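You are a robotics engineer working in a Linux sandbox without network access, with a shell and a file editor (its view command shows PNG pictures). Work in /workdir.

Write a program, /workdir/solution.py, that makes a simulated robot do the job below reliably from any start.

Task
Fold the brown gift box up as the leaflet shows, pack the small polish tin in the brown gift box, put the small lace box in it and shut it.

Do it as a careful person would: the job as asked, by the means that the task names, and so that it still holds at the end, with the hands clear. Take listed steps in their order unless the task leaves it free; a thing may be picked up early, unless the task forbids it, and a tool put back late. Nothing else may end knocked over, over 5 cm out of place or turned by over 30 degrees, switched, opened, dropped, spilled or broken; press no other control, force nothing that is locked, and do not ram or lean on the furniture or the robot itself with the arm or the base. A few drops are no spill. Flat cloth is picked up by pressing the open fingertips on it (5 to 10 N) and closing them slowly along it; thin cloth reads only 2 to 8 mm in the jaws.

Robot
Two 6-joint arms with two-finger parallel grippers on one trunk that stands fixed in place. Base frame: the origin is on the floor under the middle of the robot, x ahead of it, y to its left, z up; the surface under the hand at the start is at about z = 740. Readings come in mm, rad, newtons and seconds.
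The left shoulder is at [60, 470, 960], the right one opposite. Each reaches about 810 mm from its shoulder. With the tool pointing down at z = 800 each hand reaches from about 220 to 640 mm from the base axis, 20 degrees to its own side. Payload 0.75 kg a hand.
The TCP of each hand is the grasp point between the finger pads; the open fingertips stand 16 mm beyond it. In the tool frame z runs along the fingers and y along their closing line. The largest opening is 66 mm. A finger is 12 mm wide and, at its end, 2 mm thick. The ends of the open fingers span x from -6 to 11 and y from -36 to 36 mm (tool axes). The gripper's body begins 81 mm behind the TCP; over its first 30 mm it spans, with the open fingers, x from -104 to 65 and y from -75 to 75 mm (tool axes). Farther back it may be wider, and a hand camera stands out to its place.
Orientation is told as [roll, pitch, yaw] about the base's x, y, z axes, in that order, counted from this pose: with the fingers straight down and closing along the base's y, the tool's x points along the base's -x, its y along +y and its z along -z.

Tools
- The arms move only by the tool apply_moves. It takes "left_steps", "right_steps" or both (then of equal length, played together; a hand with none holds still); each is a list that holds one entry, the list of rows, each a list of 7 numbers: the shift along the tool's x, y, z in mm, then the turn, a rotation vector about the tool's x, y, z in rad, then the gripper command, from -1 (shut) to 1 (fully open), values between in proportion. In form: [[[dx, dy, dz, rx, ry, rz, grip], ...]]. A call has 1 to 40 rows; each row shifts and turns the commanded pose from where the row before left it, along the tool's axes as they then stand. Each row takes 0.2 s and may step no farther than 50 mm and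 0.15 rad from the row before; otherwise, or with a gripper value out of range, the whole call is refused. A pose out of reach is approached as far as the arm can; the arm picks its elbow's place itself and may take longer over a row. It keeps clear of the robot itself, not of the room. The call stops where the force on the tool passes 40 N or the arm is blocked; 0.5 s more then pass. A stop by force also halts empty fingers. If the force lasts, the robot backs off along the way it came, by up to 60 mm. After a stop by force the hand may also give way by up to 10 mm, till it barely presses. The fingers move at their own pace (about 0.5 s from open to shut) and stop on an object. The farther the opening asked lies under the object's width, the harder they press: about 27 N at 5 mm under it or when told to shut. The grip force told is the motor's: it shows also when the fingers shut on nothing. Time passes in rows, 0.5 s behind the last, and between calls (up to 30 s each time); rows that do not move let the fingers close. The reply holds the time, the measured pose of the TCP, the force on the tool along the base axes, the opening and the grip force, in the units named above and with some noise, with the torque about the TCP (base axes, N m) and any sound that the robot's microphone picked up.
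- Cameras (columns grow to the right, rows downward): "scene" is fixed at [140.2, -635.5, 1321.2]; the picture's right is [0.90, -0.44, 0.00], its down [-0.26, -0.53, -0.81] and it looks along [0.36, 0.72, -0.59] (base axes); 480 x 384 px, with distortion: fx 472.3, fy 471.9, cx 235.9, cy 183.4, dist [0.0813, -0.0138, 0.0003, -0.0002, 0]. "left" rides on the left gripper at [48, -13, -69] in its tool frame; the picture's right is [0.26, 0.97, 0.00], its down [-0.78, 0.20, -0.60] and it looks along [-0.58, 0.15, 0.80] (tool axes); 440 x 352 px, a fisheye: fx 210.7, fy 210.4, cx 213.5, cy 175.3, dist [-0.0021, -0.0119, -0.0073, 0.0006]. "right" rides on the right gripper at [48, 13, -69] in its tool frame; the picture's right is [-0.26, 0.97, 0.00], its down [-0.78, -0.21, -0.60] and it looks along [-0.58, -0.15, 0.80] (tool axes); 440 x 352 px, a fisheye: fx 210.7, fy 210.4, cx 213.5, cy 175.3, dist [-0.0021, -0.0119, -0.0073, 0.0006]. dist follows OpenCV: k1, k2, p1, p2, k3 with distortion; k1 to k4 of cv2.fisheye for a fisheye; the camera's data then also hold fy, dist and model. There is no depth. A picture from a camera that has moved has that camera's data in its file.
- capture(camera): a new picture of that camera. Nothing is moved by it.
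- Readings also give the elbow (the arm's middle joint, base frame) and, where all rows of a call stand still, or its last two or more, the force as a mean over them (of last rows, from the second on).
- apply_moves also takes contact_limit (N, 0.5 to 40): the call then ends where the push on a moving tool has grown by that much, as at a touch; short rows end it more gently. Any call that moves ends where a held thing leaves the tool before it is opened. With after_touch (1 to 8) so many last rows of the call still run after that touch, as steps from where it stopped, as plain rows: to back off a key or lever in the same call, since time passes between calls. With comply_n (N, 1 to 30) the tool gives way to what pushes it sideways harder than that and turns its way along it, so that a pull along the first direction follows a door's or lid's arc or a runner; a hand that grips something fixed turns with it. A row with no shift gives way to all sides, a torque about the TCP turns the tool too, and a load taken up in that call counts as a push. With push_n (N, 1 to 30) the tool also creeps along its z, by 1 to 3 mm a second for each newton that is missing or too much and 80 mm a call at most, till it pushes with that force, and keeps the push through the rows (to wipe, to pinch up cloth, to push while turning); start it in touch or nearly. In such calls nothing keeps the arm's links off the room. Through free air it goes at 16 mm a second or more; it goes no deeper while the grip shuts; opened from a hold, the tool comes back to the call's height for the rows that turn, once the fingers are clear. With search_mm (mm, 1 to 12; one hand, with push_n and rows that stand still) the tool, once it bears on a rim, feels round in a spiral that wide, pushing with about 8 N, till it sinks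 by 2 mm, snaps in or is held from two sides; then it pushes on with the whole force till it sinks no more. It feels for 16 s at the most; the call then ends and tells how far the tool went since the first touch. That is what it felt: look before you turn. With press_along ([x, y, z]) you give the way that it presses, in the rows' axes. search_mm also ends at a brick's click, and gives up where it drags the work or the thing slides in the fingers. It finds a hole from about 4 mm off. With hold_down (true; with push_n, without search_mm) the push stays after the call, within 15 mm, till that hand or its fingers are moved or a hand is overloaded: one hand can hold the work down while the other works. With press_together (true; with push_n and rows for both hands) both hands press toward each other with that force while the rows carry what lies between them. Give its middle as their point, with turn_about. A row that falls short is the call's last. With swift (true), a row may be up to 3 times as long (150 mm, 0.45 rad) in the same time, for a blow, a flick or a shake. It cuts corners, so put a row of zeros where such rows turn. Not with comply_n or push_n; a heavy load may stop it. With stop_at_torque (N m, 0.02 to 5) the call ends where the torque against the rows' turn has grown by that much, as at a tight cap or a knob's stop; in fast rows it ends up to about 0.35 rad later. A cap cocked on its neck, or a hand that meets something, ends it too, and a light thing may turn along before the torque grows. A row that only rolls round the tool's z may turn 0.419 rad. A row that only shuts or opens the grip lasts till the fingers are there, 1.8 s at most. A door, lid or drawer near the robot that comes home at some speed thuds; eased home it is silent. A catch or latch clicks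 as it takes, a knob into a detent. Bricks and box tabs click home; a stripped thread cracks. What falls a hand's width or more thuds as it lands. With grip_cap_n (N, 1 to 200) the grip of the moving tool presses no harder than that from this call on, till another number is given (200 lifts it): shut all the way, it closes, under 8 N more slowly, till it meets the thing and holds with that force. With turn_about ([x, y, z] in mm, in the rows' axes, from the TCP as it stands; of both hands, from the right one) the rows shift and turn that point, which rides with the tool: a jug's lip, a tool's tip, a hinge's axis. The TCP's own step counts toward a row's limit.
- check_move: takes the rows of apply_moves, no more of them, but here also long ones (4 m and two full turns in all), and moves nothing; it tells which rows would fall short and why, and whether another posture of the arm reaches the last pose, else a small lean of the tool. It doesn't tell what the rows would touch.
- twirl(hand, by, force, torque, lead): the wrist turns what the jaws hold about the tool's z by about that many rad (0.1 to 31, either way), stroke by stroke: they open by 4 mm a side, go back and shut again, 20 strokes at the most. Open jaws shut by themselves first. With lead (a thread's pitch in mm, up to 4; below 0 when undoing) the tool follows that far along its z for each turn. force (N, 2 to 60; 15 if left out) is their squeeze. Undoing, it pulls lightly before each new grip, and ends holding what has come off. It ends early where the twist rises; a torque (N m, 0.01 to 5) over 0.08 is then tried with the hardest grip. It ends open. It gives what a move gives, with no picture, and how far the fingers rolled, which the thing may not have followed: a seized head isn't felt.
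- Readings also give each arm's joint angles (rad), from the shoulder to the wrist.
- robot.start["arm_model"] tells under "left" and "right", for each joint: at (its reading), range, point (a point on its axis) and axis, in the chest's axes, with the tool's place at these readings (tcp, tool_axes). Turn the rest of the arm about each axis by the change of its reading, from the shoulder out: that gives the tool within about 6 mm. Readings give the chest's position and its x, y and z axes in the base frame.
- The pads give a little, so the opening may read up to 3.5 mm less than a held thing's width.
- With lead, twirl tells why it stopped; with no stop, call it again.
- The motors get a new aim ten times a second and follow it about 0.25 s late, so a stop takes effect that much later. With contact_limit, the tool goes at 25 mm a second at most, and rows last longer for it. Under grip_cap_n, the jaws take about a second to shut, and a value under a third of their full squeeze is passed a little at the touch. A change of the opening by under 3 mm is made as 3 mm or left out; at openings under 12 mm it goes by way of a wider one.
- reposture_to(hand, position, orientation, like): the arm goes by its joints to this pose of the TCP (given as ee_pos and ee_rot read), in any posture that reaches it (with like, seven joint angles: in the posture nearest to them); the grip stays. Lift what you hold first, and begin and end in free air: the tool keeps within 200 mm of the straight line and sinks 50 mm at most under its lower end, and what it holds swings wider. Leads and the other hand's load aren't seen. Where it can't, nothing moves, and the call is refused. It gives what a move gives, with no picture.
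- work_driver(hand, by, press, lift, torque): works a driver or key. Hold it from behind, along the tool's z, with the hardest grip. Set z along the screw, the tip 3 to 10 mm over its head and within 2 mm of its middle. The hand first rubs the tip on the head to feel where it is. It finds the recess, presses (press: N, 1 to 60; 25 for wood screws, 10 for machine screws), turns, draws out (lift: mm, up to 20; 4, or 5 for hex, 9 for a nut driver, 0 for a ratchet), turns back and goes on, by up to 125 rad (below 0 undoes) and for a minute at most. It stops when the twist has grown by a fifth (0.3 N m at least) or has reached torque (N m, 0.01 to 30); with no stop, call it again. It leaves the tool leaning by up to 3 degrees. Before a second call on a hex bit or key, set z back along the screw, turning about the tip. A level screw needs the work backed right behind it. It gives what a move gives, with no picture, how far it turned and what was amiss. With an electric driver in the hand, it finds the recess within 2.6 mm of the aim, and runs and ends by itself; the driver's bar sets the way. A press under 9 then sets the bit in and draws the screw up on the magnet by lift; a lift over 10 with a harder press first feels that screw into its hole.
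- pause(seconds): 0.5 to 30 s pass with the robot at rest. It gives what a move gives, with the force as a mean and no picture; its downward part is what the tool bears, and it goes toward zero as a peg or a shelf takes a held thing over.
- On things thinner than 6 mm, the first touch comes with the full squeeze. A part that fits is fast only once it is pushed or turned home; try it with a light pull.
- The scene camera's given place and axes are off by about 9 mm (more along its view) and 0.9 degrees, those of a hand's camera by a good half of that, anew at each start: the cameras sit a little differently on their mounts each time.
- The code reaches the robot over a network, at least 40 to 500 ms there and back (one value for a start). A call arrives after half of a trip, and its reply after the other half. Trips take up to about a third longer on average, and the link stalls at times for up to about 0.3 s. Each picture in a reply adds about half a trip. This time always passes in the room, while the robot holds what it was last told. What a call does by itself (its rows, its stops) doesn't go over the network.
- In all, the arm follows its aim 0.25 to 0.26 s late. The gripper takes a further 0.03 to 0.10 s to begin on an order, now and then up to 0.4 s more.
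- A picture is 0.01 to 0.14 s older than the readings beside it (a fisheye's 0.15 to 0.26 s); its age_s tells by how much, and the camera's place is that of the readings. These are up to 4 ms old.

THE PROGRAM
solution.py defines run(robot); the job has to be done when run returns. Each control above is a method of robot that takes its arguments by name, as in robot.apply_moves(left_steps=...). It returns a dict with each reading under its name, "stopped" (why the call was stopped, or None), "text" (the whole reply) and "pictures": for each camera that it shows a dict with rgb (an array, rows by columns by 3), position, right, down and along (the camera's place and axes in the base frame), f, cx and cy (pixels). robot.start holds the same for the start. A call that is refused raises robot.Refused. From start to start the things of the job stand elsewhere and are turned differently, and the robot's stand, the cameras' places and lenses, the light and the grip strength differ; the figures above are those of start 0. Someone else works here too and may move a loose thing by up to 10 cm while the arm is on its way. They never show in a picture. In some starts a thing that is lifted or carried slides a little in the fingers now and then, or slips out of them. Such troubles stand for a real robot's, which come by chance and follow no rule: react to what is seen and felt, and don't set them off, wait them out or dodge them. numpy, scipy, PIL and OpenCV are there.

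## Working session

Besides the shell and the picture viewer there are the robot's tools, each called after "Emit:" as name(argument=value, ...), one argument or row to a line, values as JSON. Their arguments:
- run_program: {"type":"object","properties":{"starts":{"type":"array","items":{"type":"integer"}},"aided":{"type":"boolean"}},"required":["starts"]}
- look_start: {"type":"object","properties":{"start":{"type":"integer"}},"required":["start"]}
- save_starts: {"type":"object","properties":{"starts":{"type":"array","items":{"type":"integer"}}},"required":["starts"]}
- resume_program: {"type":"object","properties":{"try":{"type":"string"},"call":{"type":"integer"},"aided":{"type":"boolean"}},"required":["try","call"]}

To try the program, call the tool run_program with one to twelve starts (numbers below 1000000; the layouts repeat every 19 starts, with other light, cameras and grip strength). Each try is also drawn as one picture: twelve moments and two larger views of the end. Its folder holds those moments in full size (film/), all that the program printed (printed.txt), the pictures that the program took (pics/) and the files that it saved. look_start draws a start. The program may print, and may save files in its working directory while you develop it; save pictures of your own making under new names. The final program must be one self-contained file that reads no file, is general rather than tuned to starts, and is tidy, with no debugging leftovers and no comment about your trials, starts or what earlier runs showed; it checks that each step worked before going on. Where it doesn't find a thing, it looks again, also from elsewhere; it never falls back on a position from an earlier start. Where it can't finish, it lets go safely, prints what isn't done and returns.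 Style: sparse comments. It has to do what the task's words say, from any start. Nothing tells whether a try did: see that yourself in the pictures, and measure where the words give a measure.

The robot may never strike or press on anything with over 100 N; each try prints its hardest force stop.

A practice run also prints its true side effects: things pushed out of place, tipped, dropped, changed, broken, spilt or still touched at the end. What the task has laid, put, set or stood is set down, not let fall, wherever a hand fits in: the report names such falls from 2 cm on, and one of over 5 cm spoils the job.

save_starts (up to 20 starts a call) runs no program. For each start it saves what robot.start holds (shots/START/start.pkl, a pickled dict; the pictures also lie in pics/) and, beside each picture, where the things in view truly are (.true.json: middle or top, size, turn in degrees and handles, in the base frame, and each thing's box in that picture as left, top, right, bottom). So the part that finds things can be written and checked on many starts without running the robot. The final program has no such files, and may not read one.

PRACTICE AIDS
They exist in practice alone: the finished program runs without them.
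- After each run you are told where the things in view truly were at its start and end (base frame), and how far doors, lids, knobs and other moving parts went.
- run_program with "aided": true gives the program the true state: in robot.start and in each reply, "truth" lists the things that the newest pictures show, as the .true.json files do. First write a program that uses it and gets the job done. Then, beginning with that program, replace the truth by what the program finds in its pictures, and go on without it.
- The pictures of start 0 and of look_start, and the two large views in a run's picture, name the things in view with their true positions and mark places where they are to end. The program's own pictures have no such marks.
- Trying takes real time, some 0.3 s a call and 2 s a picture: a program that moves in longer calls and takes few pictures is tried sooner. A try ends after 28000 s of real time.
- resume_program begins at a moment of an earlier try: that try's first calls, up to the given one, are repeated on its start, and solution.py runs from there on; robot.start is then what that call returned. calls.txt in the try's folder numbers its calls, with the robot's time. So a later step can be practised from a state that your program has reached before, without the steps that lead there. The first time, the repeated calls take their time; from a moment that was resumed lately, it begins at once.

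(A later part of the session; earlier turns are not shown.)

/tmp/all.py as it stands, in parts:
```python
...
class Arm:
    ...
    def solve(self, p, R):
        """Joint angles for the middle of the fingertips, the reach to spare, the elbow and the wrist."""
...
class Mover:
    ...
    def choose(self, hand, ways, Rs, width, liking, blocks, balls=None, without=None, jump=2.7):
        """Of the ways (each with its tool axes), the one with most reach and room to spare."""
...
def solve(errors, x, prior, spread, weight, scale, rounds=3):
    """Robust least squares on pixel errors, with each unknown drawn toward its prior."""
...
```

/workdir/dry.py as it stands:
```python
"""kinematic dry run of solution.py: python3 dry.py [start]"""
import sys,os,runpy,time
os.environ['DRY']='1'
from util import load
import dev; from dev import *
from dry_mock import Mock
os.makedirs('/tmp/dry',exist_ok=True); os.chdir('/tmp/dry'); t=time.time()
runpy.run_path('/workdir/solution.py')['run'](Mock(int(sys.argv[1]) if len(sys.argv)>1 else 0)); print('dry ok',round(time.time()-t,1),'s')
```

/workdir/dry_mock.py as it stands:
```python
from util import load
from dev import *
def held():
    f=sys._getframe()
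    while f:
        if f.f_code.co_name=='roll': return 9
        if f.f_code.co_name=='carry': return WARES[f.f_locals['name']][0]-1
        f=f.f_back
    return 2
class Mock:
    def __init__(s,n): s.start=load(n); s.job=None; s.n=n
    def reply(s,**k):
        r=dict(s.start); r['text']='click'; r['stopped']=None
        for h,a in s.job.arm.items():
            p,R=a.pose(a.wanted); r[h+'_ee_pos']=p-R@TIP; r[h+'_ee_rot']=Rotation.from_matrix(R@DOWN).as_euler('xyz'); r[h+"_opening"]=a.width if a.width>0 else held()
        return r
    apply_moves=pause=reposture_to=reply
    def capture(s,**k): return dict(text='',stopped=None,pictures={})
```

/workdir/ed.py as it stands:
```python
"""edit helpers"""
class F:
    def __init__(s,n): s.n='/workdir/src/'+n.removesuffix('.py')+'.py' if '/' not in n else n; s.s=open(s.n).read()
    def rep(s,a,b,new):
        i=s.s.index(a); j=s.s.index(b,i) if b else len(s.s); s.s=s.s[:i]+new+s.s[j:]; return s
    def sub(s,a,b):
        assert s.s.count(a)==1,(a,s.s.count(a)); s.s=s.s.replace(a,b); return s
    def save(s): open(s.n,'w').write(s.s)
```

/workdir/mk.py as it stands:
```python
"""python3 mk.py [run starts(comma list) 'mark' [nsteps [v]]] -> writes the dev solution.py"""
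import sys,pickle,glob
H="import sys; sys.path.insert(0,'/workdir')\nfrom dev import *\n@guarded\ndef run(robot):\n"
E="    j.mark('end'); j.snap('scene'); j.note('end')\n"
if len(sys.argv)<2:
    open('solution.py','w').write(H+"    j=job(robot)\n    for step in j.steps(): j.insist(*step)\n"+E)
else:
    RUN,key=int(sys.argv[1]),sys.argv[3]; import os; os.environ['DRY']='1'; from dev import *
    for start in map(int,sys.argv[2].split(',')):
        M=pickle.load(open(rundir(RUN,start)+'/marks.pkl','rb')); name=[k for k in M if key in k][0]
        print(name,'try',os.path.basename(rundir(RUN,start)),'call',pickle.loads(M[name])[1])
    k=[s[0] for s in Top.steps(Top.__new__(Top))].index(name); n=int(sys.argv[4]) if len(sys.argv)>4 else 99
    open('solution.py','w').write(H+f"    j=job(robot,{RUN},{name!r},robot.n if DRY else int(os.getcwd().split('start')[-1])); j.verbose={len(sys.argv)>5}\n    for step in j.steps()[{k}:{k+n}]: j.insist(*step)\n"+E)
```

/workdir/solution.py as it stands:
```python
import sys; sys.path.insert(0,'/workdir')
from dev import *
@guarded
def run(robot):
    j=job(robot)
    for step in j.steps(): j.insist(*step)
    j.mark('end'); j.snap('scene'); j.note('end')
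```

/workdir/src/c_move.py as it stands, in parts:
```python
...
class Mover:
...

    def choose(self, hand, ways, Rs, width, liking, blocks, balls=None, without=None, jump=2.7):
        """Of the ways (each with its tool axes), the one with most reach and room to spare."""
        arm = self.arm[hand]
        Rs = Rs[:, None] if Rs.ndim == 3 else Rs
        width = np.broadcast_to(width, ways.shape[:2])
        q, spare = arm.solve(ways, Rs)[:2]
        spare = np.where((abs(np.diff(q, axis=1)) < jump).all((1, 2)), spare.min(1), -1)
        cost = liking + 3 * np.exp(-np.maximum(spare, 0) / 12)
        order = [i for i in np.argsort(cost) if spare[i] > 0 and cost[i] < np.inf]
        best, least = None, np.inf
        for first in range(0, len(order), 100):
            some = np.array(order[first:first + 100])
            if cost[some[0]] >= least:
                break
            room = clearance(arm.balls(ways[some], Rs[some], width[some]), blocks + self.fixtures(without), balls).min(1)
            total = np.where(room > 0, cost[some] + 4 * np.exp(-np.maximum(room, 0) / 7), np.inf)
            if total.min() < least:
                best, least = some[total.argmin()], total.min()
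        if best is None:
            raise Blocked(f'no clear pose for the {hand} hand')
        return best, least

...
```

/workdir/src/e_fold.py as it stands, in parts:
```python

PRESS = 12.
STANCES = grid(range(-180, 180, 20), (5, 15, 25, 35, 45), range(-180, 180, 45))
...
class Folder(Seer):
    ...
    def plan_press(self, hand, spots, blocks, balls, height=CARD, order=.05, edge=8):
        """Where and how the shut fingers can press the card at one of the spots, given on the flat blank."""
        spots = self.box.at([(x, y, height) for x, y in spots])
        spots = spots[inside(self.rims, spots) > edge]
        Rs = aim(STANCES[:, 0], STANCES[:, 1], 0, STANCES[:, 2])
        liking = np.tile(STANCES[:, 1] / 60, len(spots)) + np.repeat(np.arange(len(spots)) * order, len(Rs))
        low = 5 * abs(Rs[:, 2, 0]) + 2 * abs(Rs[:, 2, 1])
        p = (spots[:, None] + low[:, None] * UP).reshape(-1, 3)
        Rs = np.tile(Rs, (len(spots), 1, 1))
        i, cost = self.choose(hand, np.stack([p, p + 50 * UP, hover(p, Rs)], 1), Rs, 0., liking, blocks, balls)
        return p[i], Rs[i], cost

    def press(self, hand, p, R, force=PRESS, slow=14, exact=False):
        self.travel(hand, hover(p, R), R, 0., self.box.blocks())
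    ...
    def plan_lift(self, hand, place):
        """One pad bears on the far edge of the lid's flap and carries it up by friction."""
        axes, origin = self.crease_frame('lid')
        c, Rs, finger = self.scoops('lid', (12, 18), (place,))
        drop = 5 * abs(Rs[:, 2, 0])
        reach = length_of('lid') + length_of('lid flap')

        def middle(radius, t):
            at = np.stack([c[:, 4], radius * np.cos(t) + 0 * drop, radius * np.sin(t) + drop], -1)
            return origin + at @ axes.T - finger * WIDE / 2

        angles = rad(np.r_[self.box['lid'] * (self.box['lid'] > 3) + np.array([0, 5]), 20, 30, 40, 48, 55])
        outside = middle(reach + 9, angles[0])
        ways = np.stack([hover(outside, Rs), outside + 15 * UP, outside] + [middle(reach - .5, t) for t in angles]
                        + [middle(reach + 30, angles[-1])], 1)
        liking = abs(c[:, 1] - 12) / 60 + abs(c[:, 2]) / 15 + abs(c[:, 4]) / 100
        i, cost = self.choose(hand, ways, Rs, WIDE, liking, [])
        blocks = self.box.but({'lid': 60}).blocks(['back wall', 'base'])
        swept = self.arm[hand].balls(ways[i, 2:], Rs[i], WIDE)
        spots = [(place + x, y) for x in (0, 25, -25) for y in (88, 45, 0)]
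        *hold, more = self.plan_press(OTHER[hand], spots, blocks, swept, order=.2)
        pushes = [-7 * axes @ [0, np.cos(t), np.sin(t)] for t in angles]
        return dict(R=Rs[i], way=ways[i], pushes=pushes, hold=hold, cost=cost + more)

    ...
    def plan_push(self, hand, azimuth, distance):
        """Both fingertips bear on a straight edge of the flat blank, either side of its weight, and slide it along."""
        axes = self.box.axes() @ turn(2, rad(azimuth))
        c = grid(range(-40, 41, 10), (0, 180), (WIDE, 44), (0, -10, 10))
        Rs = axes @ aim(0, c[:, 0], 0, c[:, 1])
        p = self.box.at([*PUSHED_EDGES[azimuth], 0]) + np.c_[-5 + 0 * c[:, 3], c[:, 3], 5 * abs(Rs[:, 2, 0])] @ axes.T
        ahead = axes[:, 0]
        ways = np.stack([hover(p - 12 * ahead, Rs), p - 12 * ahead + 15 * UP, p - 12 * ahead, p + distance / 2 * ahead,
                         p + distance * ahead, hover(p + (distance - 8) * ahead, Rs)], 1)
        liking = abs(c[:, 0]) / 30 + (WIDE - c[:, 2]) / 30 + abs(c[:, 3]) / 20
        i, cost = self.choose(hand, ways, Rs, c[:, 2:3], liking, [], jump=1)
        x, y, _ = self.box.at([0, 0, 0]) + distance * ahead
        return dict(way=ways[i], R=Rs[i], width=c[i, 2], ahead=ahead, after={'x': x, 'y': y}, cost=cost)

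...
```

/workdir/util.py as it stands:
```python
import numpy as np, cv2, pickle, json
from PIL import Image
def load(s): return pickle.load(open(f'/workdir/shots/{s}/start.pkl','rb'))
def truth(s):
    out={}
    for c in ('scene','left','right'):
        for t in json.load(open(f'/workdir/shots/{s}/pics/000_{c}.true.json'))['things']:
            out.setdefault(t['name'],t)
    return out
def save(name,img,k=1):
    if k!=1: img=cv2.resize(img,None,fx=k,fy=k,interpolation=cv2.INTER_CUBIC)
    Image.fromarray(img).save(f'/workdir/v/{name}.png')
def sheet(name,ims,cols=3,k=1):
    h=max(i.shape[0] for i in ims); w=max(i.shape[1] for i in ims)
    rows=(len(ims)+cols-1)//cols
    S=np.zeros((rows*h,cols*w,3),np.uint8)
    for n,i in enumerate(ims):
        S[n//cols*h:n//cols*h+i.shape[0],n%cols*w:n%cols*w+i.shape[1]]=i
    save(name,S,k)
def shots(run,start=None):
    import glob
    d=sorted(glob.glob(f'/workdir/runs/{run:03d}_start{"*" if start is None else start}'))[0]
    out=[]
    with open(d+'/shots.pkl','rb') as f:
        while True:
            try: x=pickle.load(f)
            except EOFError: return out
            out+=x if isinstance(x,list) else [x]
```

```bash
cd /workdir && python3 - <<'E'
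from ed import F
f=F('c_move')
f.sub('''without=None, jump=2.7):
        """Of the ways (each with its tool axes), the one with most reach and room to spare."""''','''without=None, jump=2.7, span=0):
        """Of the ways (each with its tool axes), the one with most reach and room to spare.

        A folded arm is too stiff to press gently: span is the least distance of the wrist from the shoulder."""''')
f.sub('''        q, spare = arm.solve(ways, Rs)[:2]
        spare = np.where((abs(np.diff''','''        q, spare, _, wrist = arm.solve(ways, Rs)
        if span:
            spare = np.where(ways[..., 2] < TABLE + 20, np.minimum(spare, norm(wrist - arm.shoulder, axis=-1) - span), spare)
        spare = np.where((abs(np.diff''')
f.save()
f=F('e_fold')
f.sub("Rs, 0., liking, blocks, balls)\n        return p[i], Rs[i], cost\n\n    def press","Rs, 0., liking, blocks, balls, span=SPAN)\n        return p[i], Rs[i], cost\n\n    def press")
f.sub("self.choose(hand, ways, Rs, WIDE, liking, [])","self.choose(hand, ways, Rs, WIDE, liking, [], span=SPAN)")
f.sub("liking, [], jump=1)\n        x, y, _","liking, [], jump=1, span=SPAN)\n        x, y, _")
f.sub("PRESS = 12.","PRESS, SPAN = 12., 280")
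f.save()
E
python3 mk.py; (OMP_NUM_THREADS=1 timeout 570 python3 dry.py 8 > v/o0.txt 2>&1 &  OMP_NUM_THREADS=1 timeout 570 python3 dry.py 16 > v/o1.txt 2>&1; wait); cut -c1-130 v/o0.txt; echo; cut -c1-130 v/o1.txt
```

```text
== finding the things call 0 t=0 cpu=1
== making room call 4 t=0 cpu=1
4 tin right 8.8 [-90. 320. 330. -24.] | 
18 lace box right 19.8 [-200. -180.  270.   32.] | 
== raising the lid call 30 t=0 cpu=3
30 ease 41.0 | 
30 push right [ 496. -135.] 7.7 | 
38 ease 5.5 | 
38 do lift_lid right 4.3 | 
== folding up the left side call 50 t=0 cpu=15
50 search 1 [464. -74. 135.] 4.9 | 
50 shift right [464. -74. 135.] 1.8 | 
57 do crease right 2.4 | 
== folding up the right side call 79 t=0 cpu=17
79 do crease left 1.6 | 
== making more room call 101 t=0 cpu=24
101 lace box right 11.4 [-120.  410.    0.   32.] | 
== folding in the right front ear call 114 t=0 cpu=24
114 do fold_ear left 2.3 | 
== folding in the left back ear call 127 t=0 cpu=26
127 do fold_ear right 1.3 | 
== folding in the left front ear call 140 t=0 cpu=27
140 search 82 [482. -98.  94.] 7.8 | 
140 shift right [482. -98.  94.] 0.3 | 
147 do fold_ear right 2.3 | 
== folding in the right back ear call 160 t=0 cpu=30
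160 search 1 [486. -51. 191.] 6.6 | 
160 shift right [486. -51. 191.] 0.8 | 
168 do fold_ear right 0.9 | 
== folding up the front wall call 181 t=0 cpu=30
181 do crease left 1.2 | 
== rolling the inner wall over call 200 t=0 cpu=34
200 search 301 [ 405. -133.  328.] 11.7 | 
200 shift right [ 405. -133.  328.] 0.0 | 
208 search 9 None 3.6 | 
208 do roll right 5.1 | 
== folding the right lid wing call 231 t=0 cpu=287
231 search 78 [ 323. -214.  320.] 7.8 | 
231 shift right [ 323. -214.  320.] 0.0 | 
238 do crease right 2.2 | 
== folding the lid flap call 256 t=0 cpu=301
256 do crease left 1.7 | 
== folding the left lid wing call 272 t=0 cpu=303
272 do crease left 1.1 | 
== raising the back wall call 290 t=0 cpu=304
290 search 29 [ 309. -260.  332.] 7.5 | 
290 shift right [ 309. -260.  332.] 0.0 | 
297 do raise_back right 1.6 | 
== packing the tin call 316 t=0 cpu=309
316 tin right 1.5 [-40.   3.   0.   0.] | 
== packing the lace box call 329 t=0 cpu=309
329 lace box right 2.7 [36.  3.  0.  0.] | 
== shutting the box call 341 t=0 cpu=309
341 search 91 [ 383. -155.  342.] 7.9 | 
341 shift right [ 383. -155.  342.] 0.0 | 
348 do shut left 2.4 | 
== end call 369 t=0 cpu=313
369 end | 
dry ok 316.3 s

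== finding the things call 0 t=0 cpu=1
== making room call 4 t=0 cpu=1
4 tin right 3.8 [-200.  240.   90.   -8.] | 
18 lace box right 12.6 [-370.  200.  330.   40.] | 
== raising the lid call 33 t=0 cpu=3
33 ease 39.8 | 
33 push right [ 488. -186.] 39.3 | 
41 ease 39.0 | 
41 push right [ 447. -123.] 7.1 | 
49 ease 35.5 | 
49 push right [556. -52.] 5.5 | 
57 ease 3.1 | 
57 do lift_lid right 1.6 | 
== folding up the left side call 69 t=0 cpu=27
69 search 1 [436. -31. 135.] 3.3 | 
69 shift right [436. -31. 135.] 2.2 | 
76 do crease right 1.9 | 
== folding up the right side call 99 t=0 cpu=29
99 do crease left 1.6 | 
== making more room call 121 t=0 cpu=39
== folding in the right front ear call 121 t=0 cpu=39
121 do fold_ear left 1.2 | 
== folding in the left back ear call 134 t=0 cpu=41
134 do fold_ear right 1.1 | 
== folding in the left front ear call 147 t=0 cpu=43
147 search 32 [446. -21. 215.] 5.3 | 
147 shift right [446. -21. 215.] 0.4 | 
154 do fold_ear left 2.2 | 
== folding in the right back ear call 167 t=0 cpu=44
167 search 4 [441. -26. 195.] 4.2 | 
167 shift right [441. -26. 195.] 0.0 | 
174 do fold_ear right 0.9 | 
== folding up the front wall call 187 t=0 cpu=48
187 do crease left 1.3 | 
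== rolling the inner wall over call 206 t=0 cpu=53
```

```bash
cd /workdir && cp -r src old/src_run66 && python3 mk.py && cat solution.py
```

```text
import sys; sys.path.insert(0,'/workdir')
from dev import *
@guarded
def run(robot):
    j=job(robot)
    for step in j.steps(): j.insist(*step)
    j.mark('end'); j.snap('scene'); j.note('end')
```

Emit:
run_program(
  starts=[27,35,46,54],
  aided=true,
)

```text
start 27: the program ran to its end; ended at 1774 s after 533 calls; force stops 1, the hardest at 40 N; side effects: none; picture: runs/066_start27/film.png
truly, at the start (base frame, mm): brown gift box middle [418.0, -239.0, 741.0], turned 143.0 degrees; small polish tin middle [519.0, 5.0, 749.0], turned -115.0 degrees; brown gift box inside top [417.0, -240.0, 743.0], turned 143.0 degrees; small lace box middle [620.0, -71.0, 749.0], turned -119.0 degrees; brown gift box right side middle [330.0, -172.0, 741.0], turned to 0.0 degrees (shut 90.0, open 0.0); brown gift box right back ear middle [276.0, -244.0, 741.0], turned to 0.0 degrees (shut 90.0, open 0.0); brown gift box back wall middle [363.0, -311.0, 741.0], turned to -0.0 degrees (shut 90.0, open 0.0); brown gift box right front ear middle [386.0, -99.0, 741.0], turned to -0.0 degrees (shut 90.0, open 0.0); brown gift box front wall middle [473.0, -167.0, 741.0], turned to -0.0 degrees (shut 90.0, open 0.0); brown gift box right lid wing middle [230.0, -322.0, 741.0], turned to 0.0 degrees (shut 90.0, open 0.0); brown gift box lid middle [312.0, -380.0, 741.0], turned to -0.0 degrees (shut 90.0, open 0.0); brown gift box wall top middle [489.0, -145.0, 741.0], turned to -0.0 degrees (shut 90.0, open 0.0); brown gift box left side middle [506.0, -306.0, 741.0], turned to 0.0 degrees (shut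 90.0, open 0.0); brown gift box left back ear middle [452.0, -378.0, 741.0], turned to 0.0 degrees (shut 90.0, open 0.0); brown gift box inner wall middle [506.0, -123.0, 741.0], turned to -0.0 degrees (shut 90.0, open 0.0); brown gift box left front ear middle [562.0, -232.0, 741.0], turned to -0.0 degrees (shut 90.0, open 0.0)
truly, at the end (base frame, mm): brown gift box middle [477.0, -61.0, 741.0], turned 120.0 degrees; small polish tin middle [491.0, -95.0, 752.0], turned -163.0 degrees; brown gift box inside top [475.0, -62.0, 743.0], turned 120.0 degrees; small lace box middle [263.0, -458.0, 749.0], turned 7.0 degrees; brown gift box lid flap middle [324.0, -151.0, 881.0], turned to 65.0 degrees (shut 90.0, open 0.0); brown gift box left lid wing middle [401.0, -196.0, 831.0], turned to 103.4 degrees (shut 90.0, open 0.0); brown gift box lid middle [351.0, -135.0, 817.0], turned to 11.8 degrees (shut 90.0, open 0.0); brown gift box right lid wing middle [321.0, -61.0, 831.0], turned to 98.7 degrees (shut 90.0, open 0.0); brown gift box right side middle [432.0, 14.0, 766.0], turned to 89.0 degrees (shut 90.0, open 0.0); brown gift box right back ear middle [392.0, -41.0, 766.0], turned to 92.0 degrees (shut 90.0, open 0.0); brown gift box back wall middle [403.0, -105.0, 756.0], turned to 37.3 degrees (shut 90.0, open 0.0); brown gift box left back ear middle [453.0, -144.0, 765.0], turned to 91.1 degrees (shut 90.0, open 0.0); brown gift box wall top middle [531.0, -29.0, 790.0], turned to 88.2 degrees (shut 90.0, open 0.0); brown gift box left side middle [520.0, -136.0, 766.0], turned to 90.2 degrees (shut 90.0, open 0.0); brown gift box inner wall middle [528.0, -31.0, 766.0], turned to 90.9 degrees (shut 90.0, open 0.0); brown gift box front wall middle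 [534.0, -27.0, 766.0], turned to 89.4 degrees (shut 90.0, open 0.0)
truly, parts that move: brown gift box right side turns from 90 (shut) to 0 (open) degrees: 0 at the start, 0 to 158.2 on the way, 89 at the end; brown gift box right back ear turns from 90 (shut) to 0 (open) degrees: 0 at the start, -70.3 to 155.8 on the way, 92 at the end; brown gift box back wall turns from 90 (shut) to 0 (open) degrees: -0 at the start, -1.8 to 82.9 on the way, 37.3 at the end; brown gift box right front ear turns from 90 (shut) to 0 (open) degrees: -0 at the start, -70.4 to 152.3 on the way, 89.6 at the end; brown gift box front wall turns from 90 (shut) to 0 (open) degrees: -0 at the start, -0 to 90.5 on the way, 89.4 at the end; brown gift box right lid wing turns from 90 (shut) to 0 (open) degrees: 0 at the start, 0 to 165.1 on the way, 98.7 at the end; brown gift box lid turns from 90 (shut) to 0 (open) degrees: -0 at the start, -0 to 51.7 on the way, 11.8 at the end; brown gift box wall top turns from 90 (shut) to 0 (open) degrees: -0 at the start, -0 to 97.7 on the way, 88.2 at the end
carry: no clear way for the right hand
lift_lid: stopped in row 6 (right hand): the force on the tool passed its limit at 40 N (the readings are from after the stop); the commanded pose is now the measured one
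packing the lace box: neither hand gets there; once more

start 35: the program ran to its end; ended at 545 s after 186 calls; force stops 0; side effects: none; picture: runs/066_start35/film.png
truly, at the start (base frame, mm): brown gift box middle [446.0, -213.0, 741.0], turned 123.0 degrees; small polish tin middle [449.0, 9.0, 749.0], turned -134.0 degrees; brown gift box inside top [445.0, -214.0, 743.0], turned 123.0 degrees; small lace box middle [533.0, 60.0, 749.0], turned -125.0 degrees; brown gift box back wall middle [371.0, -263.0, 741.0], turned to -0.0 degrees (shut 90.0, open 0.0); brown gift box left side middle [507.0, -305.0, 741.0], turned to 0.0 degrees (shut 90.0, open 0.0); brown gift box left back ear middle [432.0, -355.0, 741.0], turned to 0.0 degrees (shut 90.0, open 0.0); brown gift box right side middle [386.0, -120.0, 741.0], turned to 0.0 degrees (shut 90.0, open 0.0); brown gift box right back ear middle [310.0, -170.0, 741.0], turned to 0.0 degrees (shut 90.0, open 0.0); brown gift box front wall middle [522.0, -163.0, 741.0], turned to -0.0 degrees (shut 90.0, open 0.0); brown gift box lid middle [299.0, -309.0, 741.0], turned to -0.0 degrees (shut 90.0, open 0.0); brown gift box wall top middle [545.0, -148.0, 741.0], turned to -0.0 degrees (shut 90.0, open 0.0); brown gift box left lid wing middle [352.0, -395.0, 741.0], turned to 0.0 degrees (shut 90.0, open 0.0); brown gift box left front ear middle [584.0, -254.0, 741.0], turned to -0.0 degrees (shut 90.0, open 0.0); brown gift box right lid wing middle [242.0, -228.0, 741.0], turned to 0.0 degrees (shut 90.0, open 0.0); brown gift box right front ear middle [463.0, -70.0, 741.0], turned to -0.0 degrees (shut 90.0, open 0.0)
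truly, at the end (base frame, mm): brown gift box middle [446.0, -213.0, 741.0], turned 123.0 degrees; small polish tin middle [449.0, 9.0, 749.0], turned -134.0 degrees; brown gift box inside top [445.0, -214.0, 743.0], turned 123.0 degrees; small lace box middle [533.0, 60.0, 749.0], turned -125.0 degrees; shoe cream jar middle [660.0, 125.0, 766.0], turned -130.0 degrees; shoe cream jar middle [720.0, 65.0, 766.0], turned -145.0 degrees; brown gift box inner wall middle [568.0, -133.0, 741.0], turned to -0.0 degrees (shut 90.0, open 0.0); brown gift box wall top middle [545.0, -148.0, 741.0], turned to -0.0 degrees (shut 90.0, open 0.0); foot rest middle [738.0, 168.0, 753.0], turned -45.0 degrees; brown gift box front wall middle [522.0, -163.0, 741.0], turned to -0.0 degrees (shut 90.0, open 0.0); shoe cream jar middle [780.0, 5.0, 766.0], turned -115.0 degrees; brown gift box left front ear middle [584.0, -254.0, 741.0], turned to -0.0 degrees (shut 90.0, open 0.0); brown gift box right front ear middle [463.0, -70.0, 741.0], turned to -0.0 degrees (shut 90.0, open 0.0); thumb nut middle [826.0, 79.0, 747.0], turned -45.0 degrees; top rail middle [844.0, 189.0, 751.0], turned -45.0 degrees; leaflet middle [646.0, -382.0, 873.0], turned -130.0 degrees
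truly, parts that move: brown gift box back wall turns from 90 (shut) to 0 (open) degrees: -0 at the start, -0 to -0 on the way, -0 at the end; brown gift box left side turns from 90 (shut) to 0 (open) degrees: 0 at the start, 0 to 0 on the way, 0 at the end; brown gift box left back ear turns from 90 (shut) to 0 (open) degrees: 0 at the start, 0 to 0 on the way, 0 at the end; brown gift box right side turns from 90 (shut) to 0 (open) degrees: 0 at the start, 0 to 0 on the way, 0 at the end; brown gift box right back ear turns from 90 (shut) to 0 (open) degrees: 0 at the start, 0 to 0 on the way, 0 at the end; brown gift box front wall turns from 90 (shut) to 0 (open) degrees: -0 at the start, -0 to -0 on the way, -0 at the end; brown gift box lid turns from 90 (shut) to 0 (open) degrees: -0 at the start, -0 to -0 on the way, -0 at the end; brown gift box wall top turns from 90 (shut) to 0 (open) degrees: -0 at the start, -0 to -0 on the way, -0 at the end
carry: no clear way for the right hand
carry: the tin is not where it was
making room: the tin is nowhere to be seen; once more
carry: the tin is not where it was
carry: no clear way for the right hand

start 46: the program ran to its end; ended at 951 s after 162 calls; force stops 0; side effects: none; picture: runs/066_start46/film.png
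truly, at the start (base frame, mm): brown gift box middle [418.0, -239.0, 741.0], turned 143.0 degrees; small polish tin middle [519.0, 4.0, 749.0], turned -115.0 degrees; brown gift box inside top [417.0, -241.0, 743.0], turned 143.0 degrees; small lace box middle [620.0, -72.0, 749.0], turned -119.0 degrees; leaflet middle [550.0, -515.0, 873.0], turned -138.0 degrees; brown gift box left back ear middle [452.0, -378.0, 741.0], turned to 0.0 degrees (shut 90.0, open 0.0); brown gift box left side middle [506.0, -306.0, 741.0], turned to 0.0 degrees (shut 90.0, open 0.0); brown gift box back wall middle [363.0, -312.0, 741.0], turned to -0.0 degrees (shut 90.0, open 0.0); brown gift box left lid wing middle [390.0, -442.0, 741.0], turned to 0.0 degrees (shut 90.0, open 0.0); brown gift box lid middle [312.0, -380.0, 741.0], turned to -0.0 degrees (shut 90.0, open 0.0); brown gift box left front ear middle [562.0, -232.0, 741.0], turned to -0.0 degrees (shut 90.0, open 0.0); brown gift box front wall middle [473.0, -167.0, 741.0], turned to -0.0 degrees (shut 90.0, open 0.0); brown gift box right back ear middle [275.0, -245.0, 741.0], turned to 0.0 degrees (shut 90.0, open 0.0); brown gift box right front ear middle [386.0, -99.0, 741.0], turned to -0.0 degrees (shut 90.0, open 0.0); brown gift box wall top middle [489.0, -145.0, 741.0], turned to -0.0 degrees (shut 90.0, open 0.0); brown gift box right side middle [330.0, -172.0, 741.0], turned to 0.0 degrees (shut 90.0, open 0.0)
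truly, at the end (base frame, mm): brown gift box middle [418.0, -239.0, 741.0], turned 143.0 degrees; small polish tin middle [519.0, 4.0, 749.0], turned -115.0 degrees; brown gift box inside top [417.0, -241.0, 743.0], turned 143.0 degrees; small lace box middle [620.0, -72.0, 749.0], turned -119.0 degrees; shoe cream jar middle [720.0, -6.0, 766.0], turned -145.0 degrees; shoe cream jar middle [660.0, 54.0, 766.0], turned -130.0 degrees; foot rest middle [738.0, 97.0, 753.0], turned -45.0 degrees; shoe cream jar middle [780.0, -66.0, 766.0], turned -115.0 degrees; brown gift box inner wall middle [505.0, -123.0, 741.0], turned to -0.0 degrees (shut 90.0, open 0.0); brown gift box wall top middle [489.0, -145.0, 741.0], turned to -0.0 degrees (shut 90.0, open 0.0); brown gift box left front ear middle [562.0, -232.0, 741.0], turned to -0.0 degrees (shut 90.0, open 0.0); brown gift box front wall middle [473.0, -167.0, 741.0], turned to -0.0 degrees (shut 90.0, open 0.0); top rail middle [844.0, 118.0, 751.0], turned -45.0 degrees; thumb nut middle [826.0, 8.0, 747.0], turned -45.0 degrees; thumb nut middle [868.0, -34.0, 747.0], turned -45.0 degrees; brown gift box right front ear middle [386.0, -99.0, 741.0], turned to -0.0 degrees (shut 90.0, open 0.0)
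truly, parts that move: brown gift box left back ear turns from 90 (shut) to 0 (open) degrees: 0 at the start, 0 to 0 on the way, 0 at the end; brown gift box left side turns from 90 (shut) to 0 (open) degrees: 0 at the start, 0 to 0 on the way, 0 at the end; brown gift box back wall turns from 90 (shut) to 0 (open) degrees: -0 at the start, -0 to -0 on the way, -0 at the end; brown gift box left lid wing turns from 90 (shut) to 0 (open) degrees: 0 at the start, 0 to 0 on the way, 0 at the end; brown gift box lid turns from 90 (shut) to 0 (open) degrees: -0 at the start, -0 to -0 on the way, -0 at the end; brown gift box left front ear turns from 90 (shut) to 0 (open) degrees: -0 at the start, -0 to -0 on the way, -0 at the end; brown gift box front wall turns from 90 (shut) to 0 (open) degrees: -0 at the start, -0 to -0 on the way, -0 at the end; brown gift box right back ear turns from 90 (shut) to 0 (open) degrees: 0 at the start, 0 to 0 on the way, 0 at the end
finding the things: the tin is nowhere to be seen; once more

start 54: the program ran to its end; ended at 505 s after 154 calls; force stops 3, the hardest at 43 N; side effects: care laces was dropped, not set down; small lace box was let fall 7 cm into its place; picture: runs/066_start54/film.png
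truly, at the start (base frame, mm): brown gift box middle [446.0, -213.0, 741.0], turned 123.0 degrees; small polish tin middle [449.0, 9.0, 749.0], turned -134.0 degrees; brown gift box inside top [445.0, -214.0, 743.0], turned 123.0 degrees; small lace box middle [533.0, 60.0, 749.0], turned -125.0 degrees; brown gift box back wall middle [371.0, -263.0, 741.0], turned to -0.0 degrees (shut 90.0, open 0.0); brown gift box lid middle [299.0, -309.0, 741.0], turned to -0.0 degrees (shut 90.0, open 0.0); brown gift box left back ear middle [432.0, -355.0, 741.0], turned to 0.0 degrees (shut 90.0, open 0.0); brown gift box left lid wing middle [352.0, -395.0, 741.0], turned to 0.0 degrees (shut 90.0, open 0.0); brown gift box right back ear middle [310.0, -170.0, 741.0], turned to 0.0 degrees (shut 90.0, open 0.0); brown gift box right lid wing middle [242.0, -228.0, 741.0], turned to 0.0 degrees (shut 90.0, open 0.0); brown gift box left side middle [507.0, -305.0, 741.0], turned to 0.0 degrees (shut 90.0, open 0.0); brown gift box lid flap middle [231.0, -354.0, 741.0], turned to 0.0 degrees (shut 90.0, open 0.0); brown gift box right side middle [386.0, -120.0, 741.0], turned to 0.0 degrees (shut 90.0, open 0.0); brown gift box front wall middle [522.0, -163.0, 741.0], turned to -0.0 degrees (shut 90.0, open 0.0); brown gift box left front ear middle [584.0, -254.0, 741.0], turned to -0.0 degrees (shut 90.0, open 0.0); brown gift box right front ear middle [463.0, -70.0, 741.0], turned to -0.0 degrees (shut 90.0, open 0.0)
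truly, at the end (base frame, mm): brown gift box middle [439.0, -211.0, 741.0], turned 124.0 degrees; small polish tin middle [380.0, -540.0, 749.0], turned 130.0 degrees; brown gift box inside top [437.0, -212.0, 743.0], turned 124.0 degrees; small lace box middle [475.0, -482.0, 760.0], turned -131.0 degrees; brown gift box left lid wing middle [346.0, -394.0, 742.0], turned to 0.0 degrees (shut 90.0, open 0.0); brown gift box left back ear middle [426.0, -353.0, 742.0], turned to 0.0 degrees (shut 90.0, open 0.0); brown gift box lid middle [293.0, -309.0, 742.0], turned to 0.0 degrees (shut 90.0, open 0.0); brown gift box lid flap middle [226.0, -355.0, 742.0], turned to 0.0 degrees (shut 90.0, open 0.0); brown gift box right front ear middle [454.0, -68.0, 742.0], turned to 0.0 degrees (shut 90.0, open 0.0); shoe cream jar middle [660.0, 125.0, 766.0], turned -130.0 degrees; brown gift box back wall middle [364.0, -262.0, 741.0], turned to 0.0 degrees (shut 90.0, open 0.0); brown gift box left side middle [501.0, -303.0, 742.0], turned to 0.0 degrees (shut 90.0, open 0.0); brown gift box right side middle [377.0, -119.0, 742.0], turned to 0.0 degrees (shut 90.0, open 0.0); shoe cream jar middle [720.0, 65.0, 766.0], turned -145.0 degrees; brown gift box right lid wing middle [235.0, -228.0, 742.0], turned to 0.0 degrees (shut 90.0, open 0.0); brown gift box inner wall middle [559.0, -130.0, 742.0], turned to 0.0 degrees (shut 90.0, open 0.0)
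truly, parts that move: brown gift box back wall turns from 90 (shut) to 0 (open) degrees: -0 at the start, -0 to -0 on the way, 0 at the end; brown gift box lid turns from 90 (shut) to 0 (open) degrees: -0 at the start, -0 to -0 on the way, 0 at the end; brown gift box left back ear turns from 90 (shut) to 0 (open) degrees: 0 at the start, 0 to 0 on the way, 0 at the end; brown gift box left lid wing turns from 90 (shut) to 0 (open) degrees: 0 at the start, 0 to 0 on the way, 0 at the end; brown gift box right back ear turns from 90 (shut) to 0 (open) degrees: 0 at the start, 0 to 0 on the way, 0 at the end; brown gift box right lid wing turns from 90 (shut) to 0 (open) degrees: 0 at the start, 0 to 0 on the way, 0 at the end; brown gift box left side turns from 90 (shut) to 0 (open) degrees: 0 at the start, 0 to 0 on the way, 0 at the end; brown gift box lid flap turns from 90 (shut) to 0 (open) degrees: 0 at the start, 0 to 0 on the way, 0 at the end
carry: stopped in row 26 (right hand): the force on the tool passed its limit at 43 N (the readings are from after the stop); the commanded pose is now the measured one
carry: the arm fell short
making room: the arm fell short; once more
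carry: stopped in row 3 (right hand): the force on the tool passed its limit at 40 N (the readings are from after the stop); the commanded pose is now the measured one
```

```bash
cd /workdir; for n in 35 46 54; do echo "#### $n"; cut -c1-190 runs/066_start$n/log.txt | head -42; done
```

```text
#### 35
== finding the things call 0 t=0 cpu=1
39 calibrated 16 (array([-0.3,  0. , -0. ,  1.7,  1.9, -2.1]), array([ 7.5,  4.3, -1.3])) (array([ 0.7,  0.1, -0.3, -1.3,  3.1, -3.6]), array([-1.4,  0.9, 11.1])) | x=446 y=-213 yaw=123
39 locate lace box [531.7  58.8 740. ] [0.95, 0.96, 0.97] | #15 true [533.  60. 749.] yaw -125.0
39 locate tin [444.7   7.8 740. ] [0.42, 0.52, 0.79] | #15 true [449.   9. 749.] yaw -134.0
41 locate tin [443.7   6.8 740. ] [0.42, 0.74, 0.79] | #16 true [449.   9. 749.] yaw -134.0
41 scene [ 638. -383.  746.] [-254, 185] 9 | 
== making room call 41 t=0 cpu=66
41 tin right 3.4 [-360.  200.   90.   -8.] | 
41 TROUBLE no clear way for the right hand | 
51 fit 2 () 0.96 1473 722.0 | #18 d(-8 -3 -0.2)  | 
51 locate tin [443.7   6.8 740. ] [0.0] | #18 true [449.   9. 749.] yaw -134.0
53 locate tin [443.7   8.8 740. ] [0.72] | #19 true [449.   9. 749.] yaw -134.0
55 locate tin [441.7   3.8 740. ] [0.66, 0.72] | #20 true [449.   9. 749.] yaw -134.0
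57 locate tin [442.7   6.8 740. ] [0.66, 0.72, 0.77] | #21 true [449.   9. 749.] yaw -134.0
57 tin right 3.4 [-360.  200.   90.   -8.] | 
59 spot tin [480.7  22.8 740. ] 0.1 Le[0 1 4] | #22 true [449.   9. 749.] yaw -134.0
59 TROUBLE the tin is not where it was Le[0 1 4] | 
69 fit 2 () 0.96 1432 691.0 | #24 d(-8 -2 -0.2)  | 
69 locate tin [442.7   6.8 740. ] [0.0] | #24 true [449.   9. 749.] yaw -134.0
71 locate tin [443.7   8.8 740. ] [0.71] | #25 true [449.   9. 749.] yaw -134.0
73 locate tin [442.7   7.8 740. ] [0.71, 0.79] | #26 true [449.   9. 749.] yaw -134.0
75 locate tin [442.7   7.8 740. ] [0.37, 0.71, 0.79] | #27 true [449.   9. 749.] yaw -134.0
77 locate tin [758.7 145.8 740. ] [-0.03, 0.0, 0.55] | #28 true [449.   9. 749.] yaw -134.0
79 locate tin [758.7 145.8 740. ] [0.0, 0.26, 0.55] | #29 true [449.   9. 749.] yaw -134.0
81 locate tin [730.7  71.8 740. ] [0.21, 0.3, 0.57] | #30 true [449.   9. 749.] yaw -134.0
83 locate tin [730.7  71.8 740. ] [0.21, 0.3, 0.57] | #31 true [449.   9. 749.] yaw -134.0
85 locate tin [730.7  71.8 740. ] [0.3, 0.32, 0.57] | #32 true [449.   9. 749.] yaw -134.0
87 locate tin [730.7  71.8 740. ] [0.3, 0.32, 0.57] Le[ 0  0 -4] | #33 true [449.   9. 749.] yaw -134.0
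89 locate tin [730.7  71.8 740. ] [0.3, 0.32, 0.57] Le[ 0  0 -4] | #34 true [449.   9. 749.] yaw -134.0
91 locate tin [730.7  71.8 740. ] [0.3, 0.32, 0.57] Le[ 2  1 -5] | #35 true [449.   9. 749.] yaw -134.0
93 locate tin [760.7  28.8 740. ] [0.01, 0.49, 0.5] Le[ 2  1 -4] | #36 true [449.   9. 749.] yaw -134.0
95 locate tin [760.7  28.8 740. ] [0.1, 0.49, 0.5] Le[ 1  0 -4] | #37 true [449.   9. 749.] yaw -134.0
97 locate tin [757.7 157.8 740. ] [0.29, 0.41, 0.45] Le[ 1  1 -6] | #38 true [449.   9. 749.] yaw -134.0
99 locate tin [764.7 153.8 740. ] [0.39, 0.41, 0.45] | #39 true [449.   9. 749.] yaw -134.0
101 locate tin [763.7  92.8 740. ] [0.23, 0.24, 0.44] | #40 true [449.   9. 749.] yaw -134.0
103 locate tin [763.7  92.8 740. ] [0.23, 0.24, 0.44] | #41 true [449.   9. 749.] yaw -134.0
105 locate tin [804.7 -19.2 740. ] [0.29, 0.3, 0.43] | #42 true [449.   9. 749.] yaw -134.0
107 locate tin [795.7  10.8 740. ] [0.19, 0.35, 0.38] Le[0 1 6] | #43 true [449.   9. 749.] yaw -134.0
109 INSIST the tin is nowhere to be seen | 
119 fit 2 () 0.97 1472 714.0 | #46 d(-8 -2 -0.2)  | 
119 tin right 3.4 [-230.  230.   90.   -8.] | 
122 spot tin [444.7  -3.2 740. ] 0.07 | #47 true [449.   9. 749.] yaw -134.0
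#### 46
== finding the things call 0 t=0 cpu=1
38 calibrated 16 (array([ 0.7,  0.3, -0. , -1.9, -0.4,  5. ]), array([-4.6,  1.1,  6.6])) (array([-0.1,  0. ,  0.1, -0.6, -0.3,  2.1]), array([-5.2, -7.5,  6.6])) | x=418 y=-239 yaw=143
38 locate lace box [620.8 -69.6 740. ] [0.97, 0.98, 0.98] | #15 true [620. -72. 749.] yaw -119.0
38 locate tin [783.8  14.4 740. ] [0.01, 0.63, 0.67] | #15 true [519.   4. 749.] yaw -115.0
40 locate tin [783.8  14.4 740. ] [0.01, 0.63, 0.67] Le[-1  3 -3] | #16 true [519.   4. 749.] yaw -115.0
42 locate tin [517.8  10.4 740. ] [0.28, 0.66, 0.84] Le[-1  3 -4] | #17 true [519.   4. 749.] yaw -115.0
44 locate tin [517.8  10.4 740. ] [0.3, 0.66, 0.84] | #18 true [519.   4. 749.] yaw -115.0
46 locate tin [783.8  14.4 740. ] [0.01, 0.63, 0.67] | #19 true [519.   4. 749.] yaw -115.0
48 locate tin [783.8  14.4 740. ] [0.01, 0.63, 0.67] | #20 true [519.   4. 749.] yaw -115.0
50 locate tin [783.8  14.4 740. ] [0.01, 0.63, 0.67] | #21 true [519.   4. 749.] yaw -115.0
52 locate tin [783.8  14.4 740. ] [0.01, 0.63, 0.67] | #22 true [519.   4. 749.] yaw -115.0
54 locate tin [783.8  14.4 740. ] [0.09, 0.63, 0.67] Le[-1  0 -4] | #23 true [519.   4. 749.] yaw -115.0
56 locate tin [783.8  14.4 740. ] [0.09, 0.63, 0.67] Le[-1  0 -5] | #24 true [519.   4. 749.] yaw -115.0
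58 locate tin [783.8  14.4 740. ] [0.09, 0.63, 0.67] Le[-1  0 -6] | #25 true [519.   4. 749.] yaw -115.0
60 locate tin [783.8  14.4 740. ] [0.09, 0.63, 0.67] | #26 true [519.   4. 749.] yaw -115.0
62 locate tin [761.8  78.4 740. ] [0.29, 0.41, 0.58] | #27 true [519.   4. 749.] yaw -115.0
64 locate tin [761.8  78.4 740. ] [0.29, 0.41, 0.58] | #28 true [519.   4. 749.] yaw -115.0
66 locate tin [728.8   1.4 740. ] [0.39, 0.42, 0.46] | #29 true [519.   4. 749.] yaw -115.0
68 locate tin [728.8   1.4 740. ] [0.39, 0.42, 0.46] Le[ 2  2 -3] | #30 true [519.   4. 749.] yaw -115.0
70 locate tin [820.8 -82.6 740. ] [0.24, 0.46, 0.46] Le[ 1  3 -4] | #31 true [519.   4. 749.] yaw -115.0
72 locate tin [820.8 -82.6 740. ] [0.24, 0.46, 0.46] Le[ 2  3 -8] | #32 true [519.   4. 749.] yaw -115.0
74 locate tin [788.8  52.4 740. ] [0.19, 0.42, 0.45] Le[ 2  4 -9] | #33 true [519.   4. 749.] yaw -115.0
76 locate tin [788.8  52.4 740. ] [0.19, 0.42, 0.45] Re[ 0 -1 -5] | #34 true [519.   4. 749.] yaw -115.0
78 INSIST the tin is nowhere to be seen Le[ 2 -1  4] Re[ 0 -1 -6] | 
122 calibrated 16 (array([ 0.6,  0.4, -0.1, -1.8, -0.5,  4.9]), array([-4.2,  0.9,  6.7])) (array([-0.1, -0. ,  0.1, -0.6, -0.3,  2.1]), array([-5.1, -7.7,  7.3])) | 
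122 locate lace box [620.5 -67.3 740. ] [0.98, 0.98, 0.98] | #51 true [620. -72. 749.] yaw -119.0
122 locate tin [746.5  63.7 740. ] [0.0, 0.06, 0.69] | #51 true [519.   4. 749.] yaw -115.0
124 locate tin [518.5  10.7 740. ] [0.03, 0.31, 0.74] | #52 true [519.   4. 749.] yaw -115.0
126 locate tin [518.5  10.7 740. ] [0.31, 0.44, 0.74] | #53 true [519.   4. 749.] yaw -115.0
128 locate tin [746.5  63.7 740. ] [0.0, 0.06, 0.69] Le[ 1  0 -4] | #54 true [519.   4. 749.] yaw -115.0
130 locate tin [746.5  63.7 740. ] [0.06, 0.11, 0.69] Le[ 1  0 -5] | #55 true [519.   4. 749.] yaw -115.0
132 locate tin [746.5  63.7 740. ] [0.11, 0.24, 0.69] | #56 true [519.   4. 749.] yaw -115.0
134 locate tin [746.5  63.7 740. ] [0.11, 0.24, 0.69] | #57 true [519.   4. 749.] yaw -115.0
136 locate tin [746.5  63.7 740. ] [0.11, 0.24, 0.69] | #58 true [519.   4. 749.] yaw -115.0
138 locate tin [746.5  63.7 740. ] [0.11, 0.24, 0.69] | #59 true [519.   4. 749.] yaw -115.0
140 locate tin [746.5  63.7 740. ] [0.11, 0.24, 0.69] Le[-1  0 -4] | #60 true [519.   4. 749.] yaw -115.0
142 locate tin [746.5  63.7 740. ] [0.11, 0.24, 0.69] Le[-1  0 -5] | #61 true [519.   4. 749.] yaw -115.0
144 locate tin [784.5  15.7 740. ] [0.15, 0.6, 0.68] | #62 true [519.   4. 749.] yaw -115.0
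146 locate tin [784.5  15.7 740. ] [0.15, 0.6, 0.68] | #63 true [519.   4. 749.] yaw -115.0
148 locate tin [753.5  72.7 740. ] [0.38, 0.44, 0.52] | #64 true [519.   4. 749.] yaw -115.0
150 locate tin [788.5  54.7 740. ] [0.2, 0.44, 0.47] Re[ 2 -2  3] | #65 true [519.   4. 749.] yaw -115.0
152 locate tin [788.5  54.7 740. ] [0.2, 0.44, 0.47] Re[ 2 -2  4] | #66 true [519.   4. 749.] yaw -115.0
#### 54
== finding the things call 0 t=0 cpu=1
38 calibrated 15 (array([-0.5,  0.2, -0.2,  1.6,  2. , -2. ]), array([-1.4,  2.2,  1.3])) (array([ 0.6, -0. , -0.2, -1.3,  3. , -2.8]), array([ 4.9, -1.4, -8. ])) | x=446 y=-213 yaw=123
38 locate lace box [530.9  61.7 740. ] [0.97, 0.97, 0.98] | #15 true [533.  60. 749.] yaw -125.0
38 locate tin [445.9  10.7 740. ] [0.45, 0.7, 0.93] | #15 true [449.   9. 749.] yaw -134.0
38 scene [ 639. -387.  746.] [-254, 184] 10 | 
== making room call 38 t=160 cpu=53
38 tin right 3.7 [-200.  240.   90.   -8.] | 
41 spot tin [444.9   8.7 740. ] 0.94 | #16 true [449.   9. 749.] yaw -134.0
46 gripped 53.2 Le[ 3  0 -2] | 
53 set down 52.8 | x=439
55 TROUBLE stopped in row 26 (right hand): the force on the tool passed its limit at 43 N (the readings are from after th | 
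65 fit 2 () 0.95 1453 688.0 | #18 d(-6 -2 -0.2)  | 
65 locate tin [444.9   8.7 740. ] [0.0] Re[-1  3 -3] | #18 true [452.  11. 749.] yaw -134.0
67 locate tin [446.9   9.7 740. ] [0.69] Re[-1  4 -3] | #19 true [452.  11. 749.] yaw -134.0
69 locate tin [445.9   8.7 740. ] [0.63, 0.69] Re[-1  4 -3] | #20 true [452.  11. 749.] yaw -134.0
71 locate tin [446.9   9.7 740. ] [0.42, 0.63, 0.69] Re[-1  2 -2] | #21 true [452.  11. 749.] yaw -134.0
73 locate tin [447.9  10.7 740. ] [0.63, 0.69, 0.72] | #22 true [452.  11. 749.] yaw -134.0
73 tin right 3.9 [-240.  230.    0.   -8.] | 
76 spot tin [446.9   9.7 740. ] 0.93 | #23 true [452.  11. 749.] yaw -134.0
80 gripped 52.4 Le[ 0 -2 -3] Re[-4  5 -5] | 
84 fit 2 () 0.93 652 314.0 | #25 d(-8 -0 -0.1)  | 
88 set down 52.4 Le[ 0 -2 -4] Re[ 3  5 -1] | 
91 spot tin [ 371.8 -540.3  740. ] 0.86 Le[ 0 -2 -4] Re[-2 -2  4] | #26 true [ 380. -540.  749.] yaw 130.0
95 fit 2 () 0.95 1445 686.0 | #28 d(-6 -2 -0.3)  | 
95 lace box right 12.7 [-360.  200.  330.   40.] Re[ 0  3 -2] | 
97 spot lace box [526.9  57.7 740. ] 0.95 Re[ 1  2 -3] | #29 true [533.  60. 749.] yaw -125.0
98 TROUBLE the arm fell short Le[0 0 4] |  right hand out of reach, approached as far as the arm can: row 2 (row 2: the arm would meet the other arm; short by 4.0 mm and 0.0 rad)
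105 INSIST the arm fell short |  right hand out of reach, approached as far as the arm can: row 1 (row 1: the arm would meet the other arm; short by 9.0 mm and 0.017 rad) right hand out of r
115 fit 2 () 0.94 1449 683.0 | #31 d(-6 -1 -0.3)  | 
115 lace box right 12.1 [-370.  200.  330.   40.] | 
118 spot lace box [525.9  58.7 740. ] 0.94 | #32 true [533.  60. 749.] yaw -125.0
123 gripped 41.4 | 
127 TROUBLE stopped in row 3 (right hand): the force on the tool passed its limit at 40 N (the readings are from after the | 
137 fit 2 () 0.93 1315 616.0 | #34 d(-6 -1 -0.3)  | 
137 locate lace box [525.9  58.7 740. ] [0.0] Le[-1  2 -3] | #34 true [ 475. -482.  760.] yaw -131.0
139 locate lace box [739.9  58.7 740. ] [0.32] | #35 true [ 475. -482.  760.] yaw -131.0
141 locate lace box [738.9  58.7 740. ] [0.3, 0.3] | #36 true [ 475. -482.  760.] yaw -131.0
143 locate lace box [738.9  58.7 740. ] [-0.04, 0.3, 0.3] | #37 true [ 475. -482.  760.] yaw -131.0
145 locate lace box [738.9  58.7 740. ] [-0.02, 0.3, 0.3] | #38 true [ 475. -482.  760.] yaw -131.0
147 locate lace box [738.9  58.7 740. ] [0.0, 0.3, 0.3] Le[ 1  3 -2] | #39 true [ 475. -482.  760.] yaw -131.0
149 locate lace box [738.9  58.7 740. ] [0.0, 0.3, 0.3] Le[ 1  3 -3] | #40 true [ 475. -482.  760.] yaw -131.0
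151 locate lace box [738.9  58.7 740. ] [0.0, 0.3, 0.3] Le[ 0  3 -4] Re[ 4 -1  0] | #41 true [ 475. -482.  760.] yaw -131.0
```

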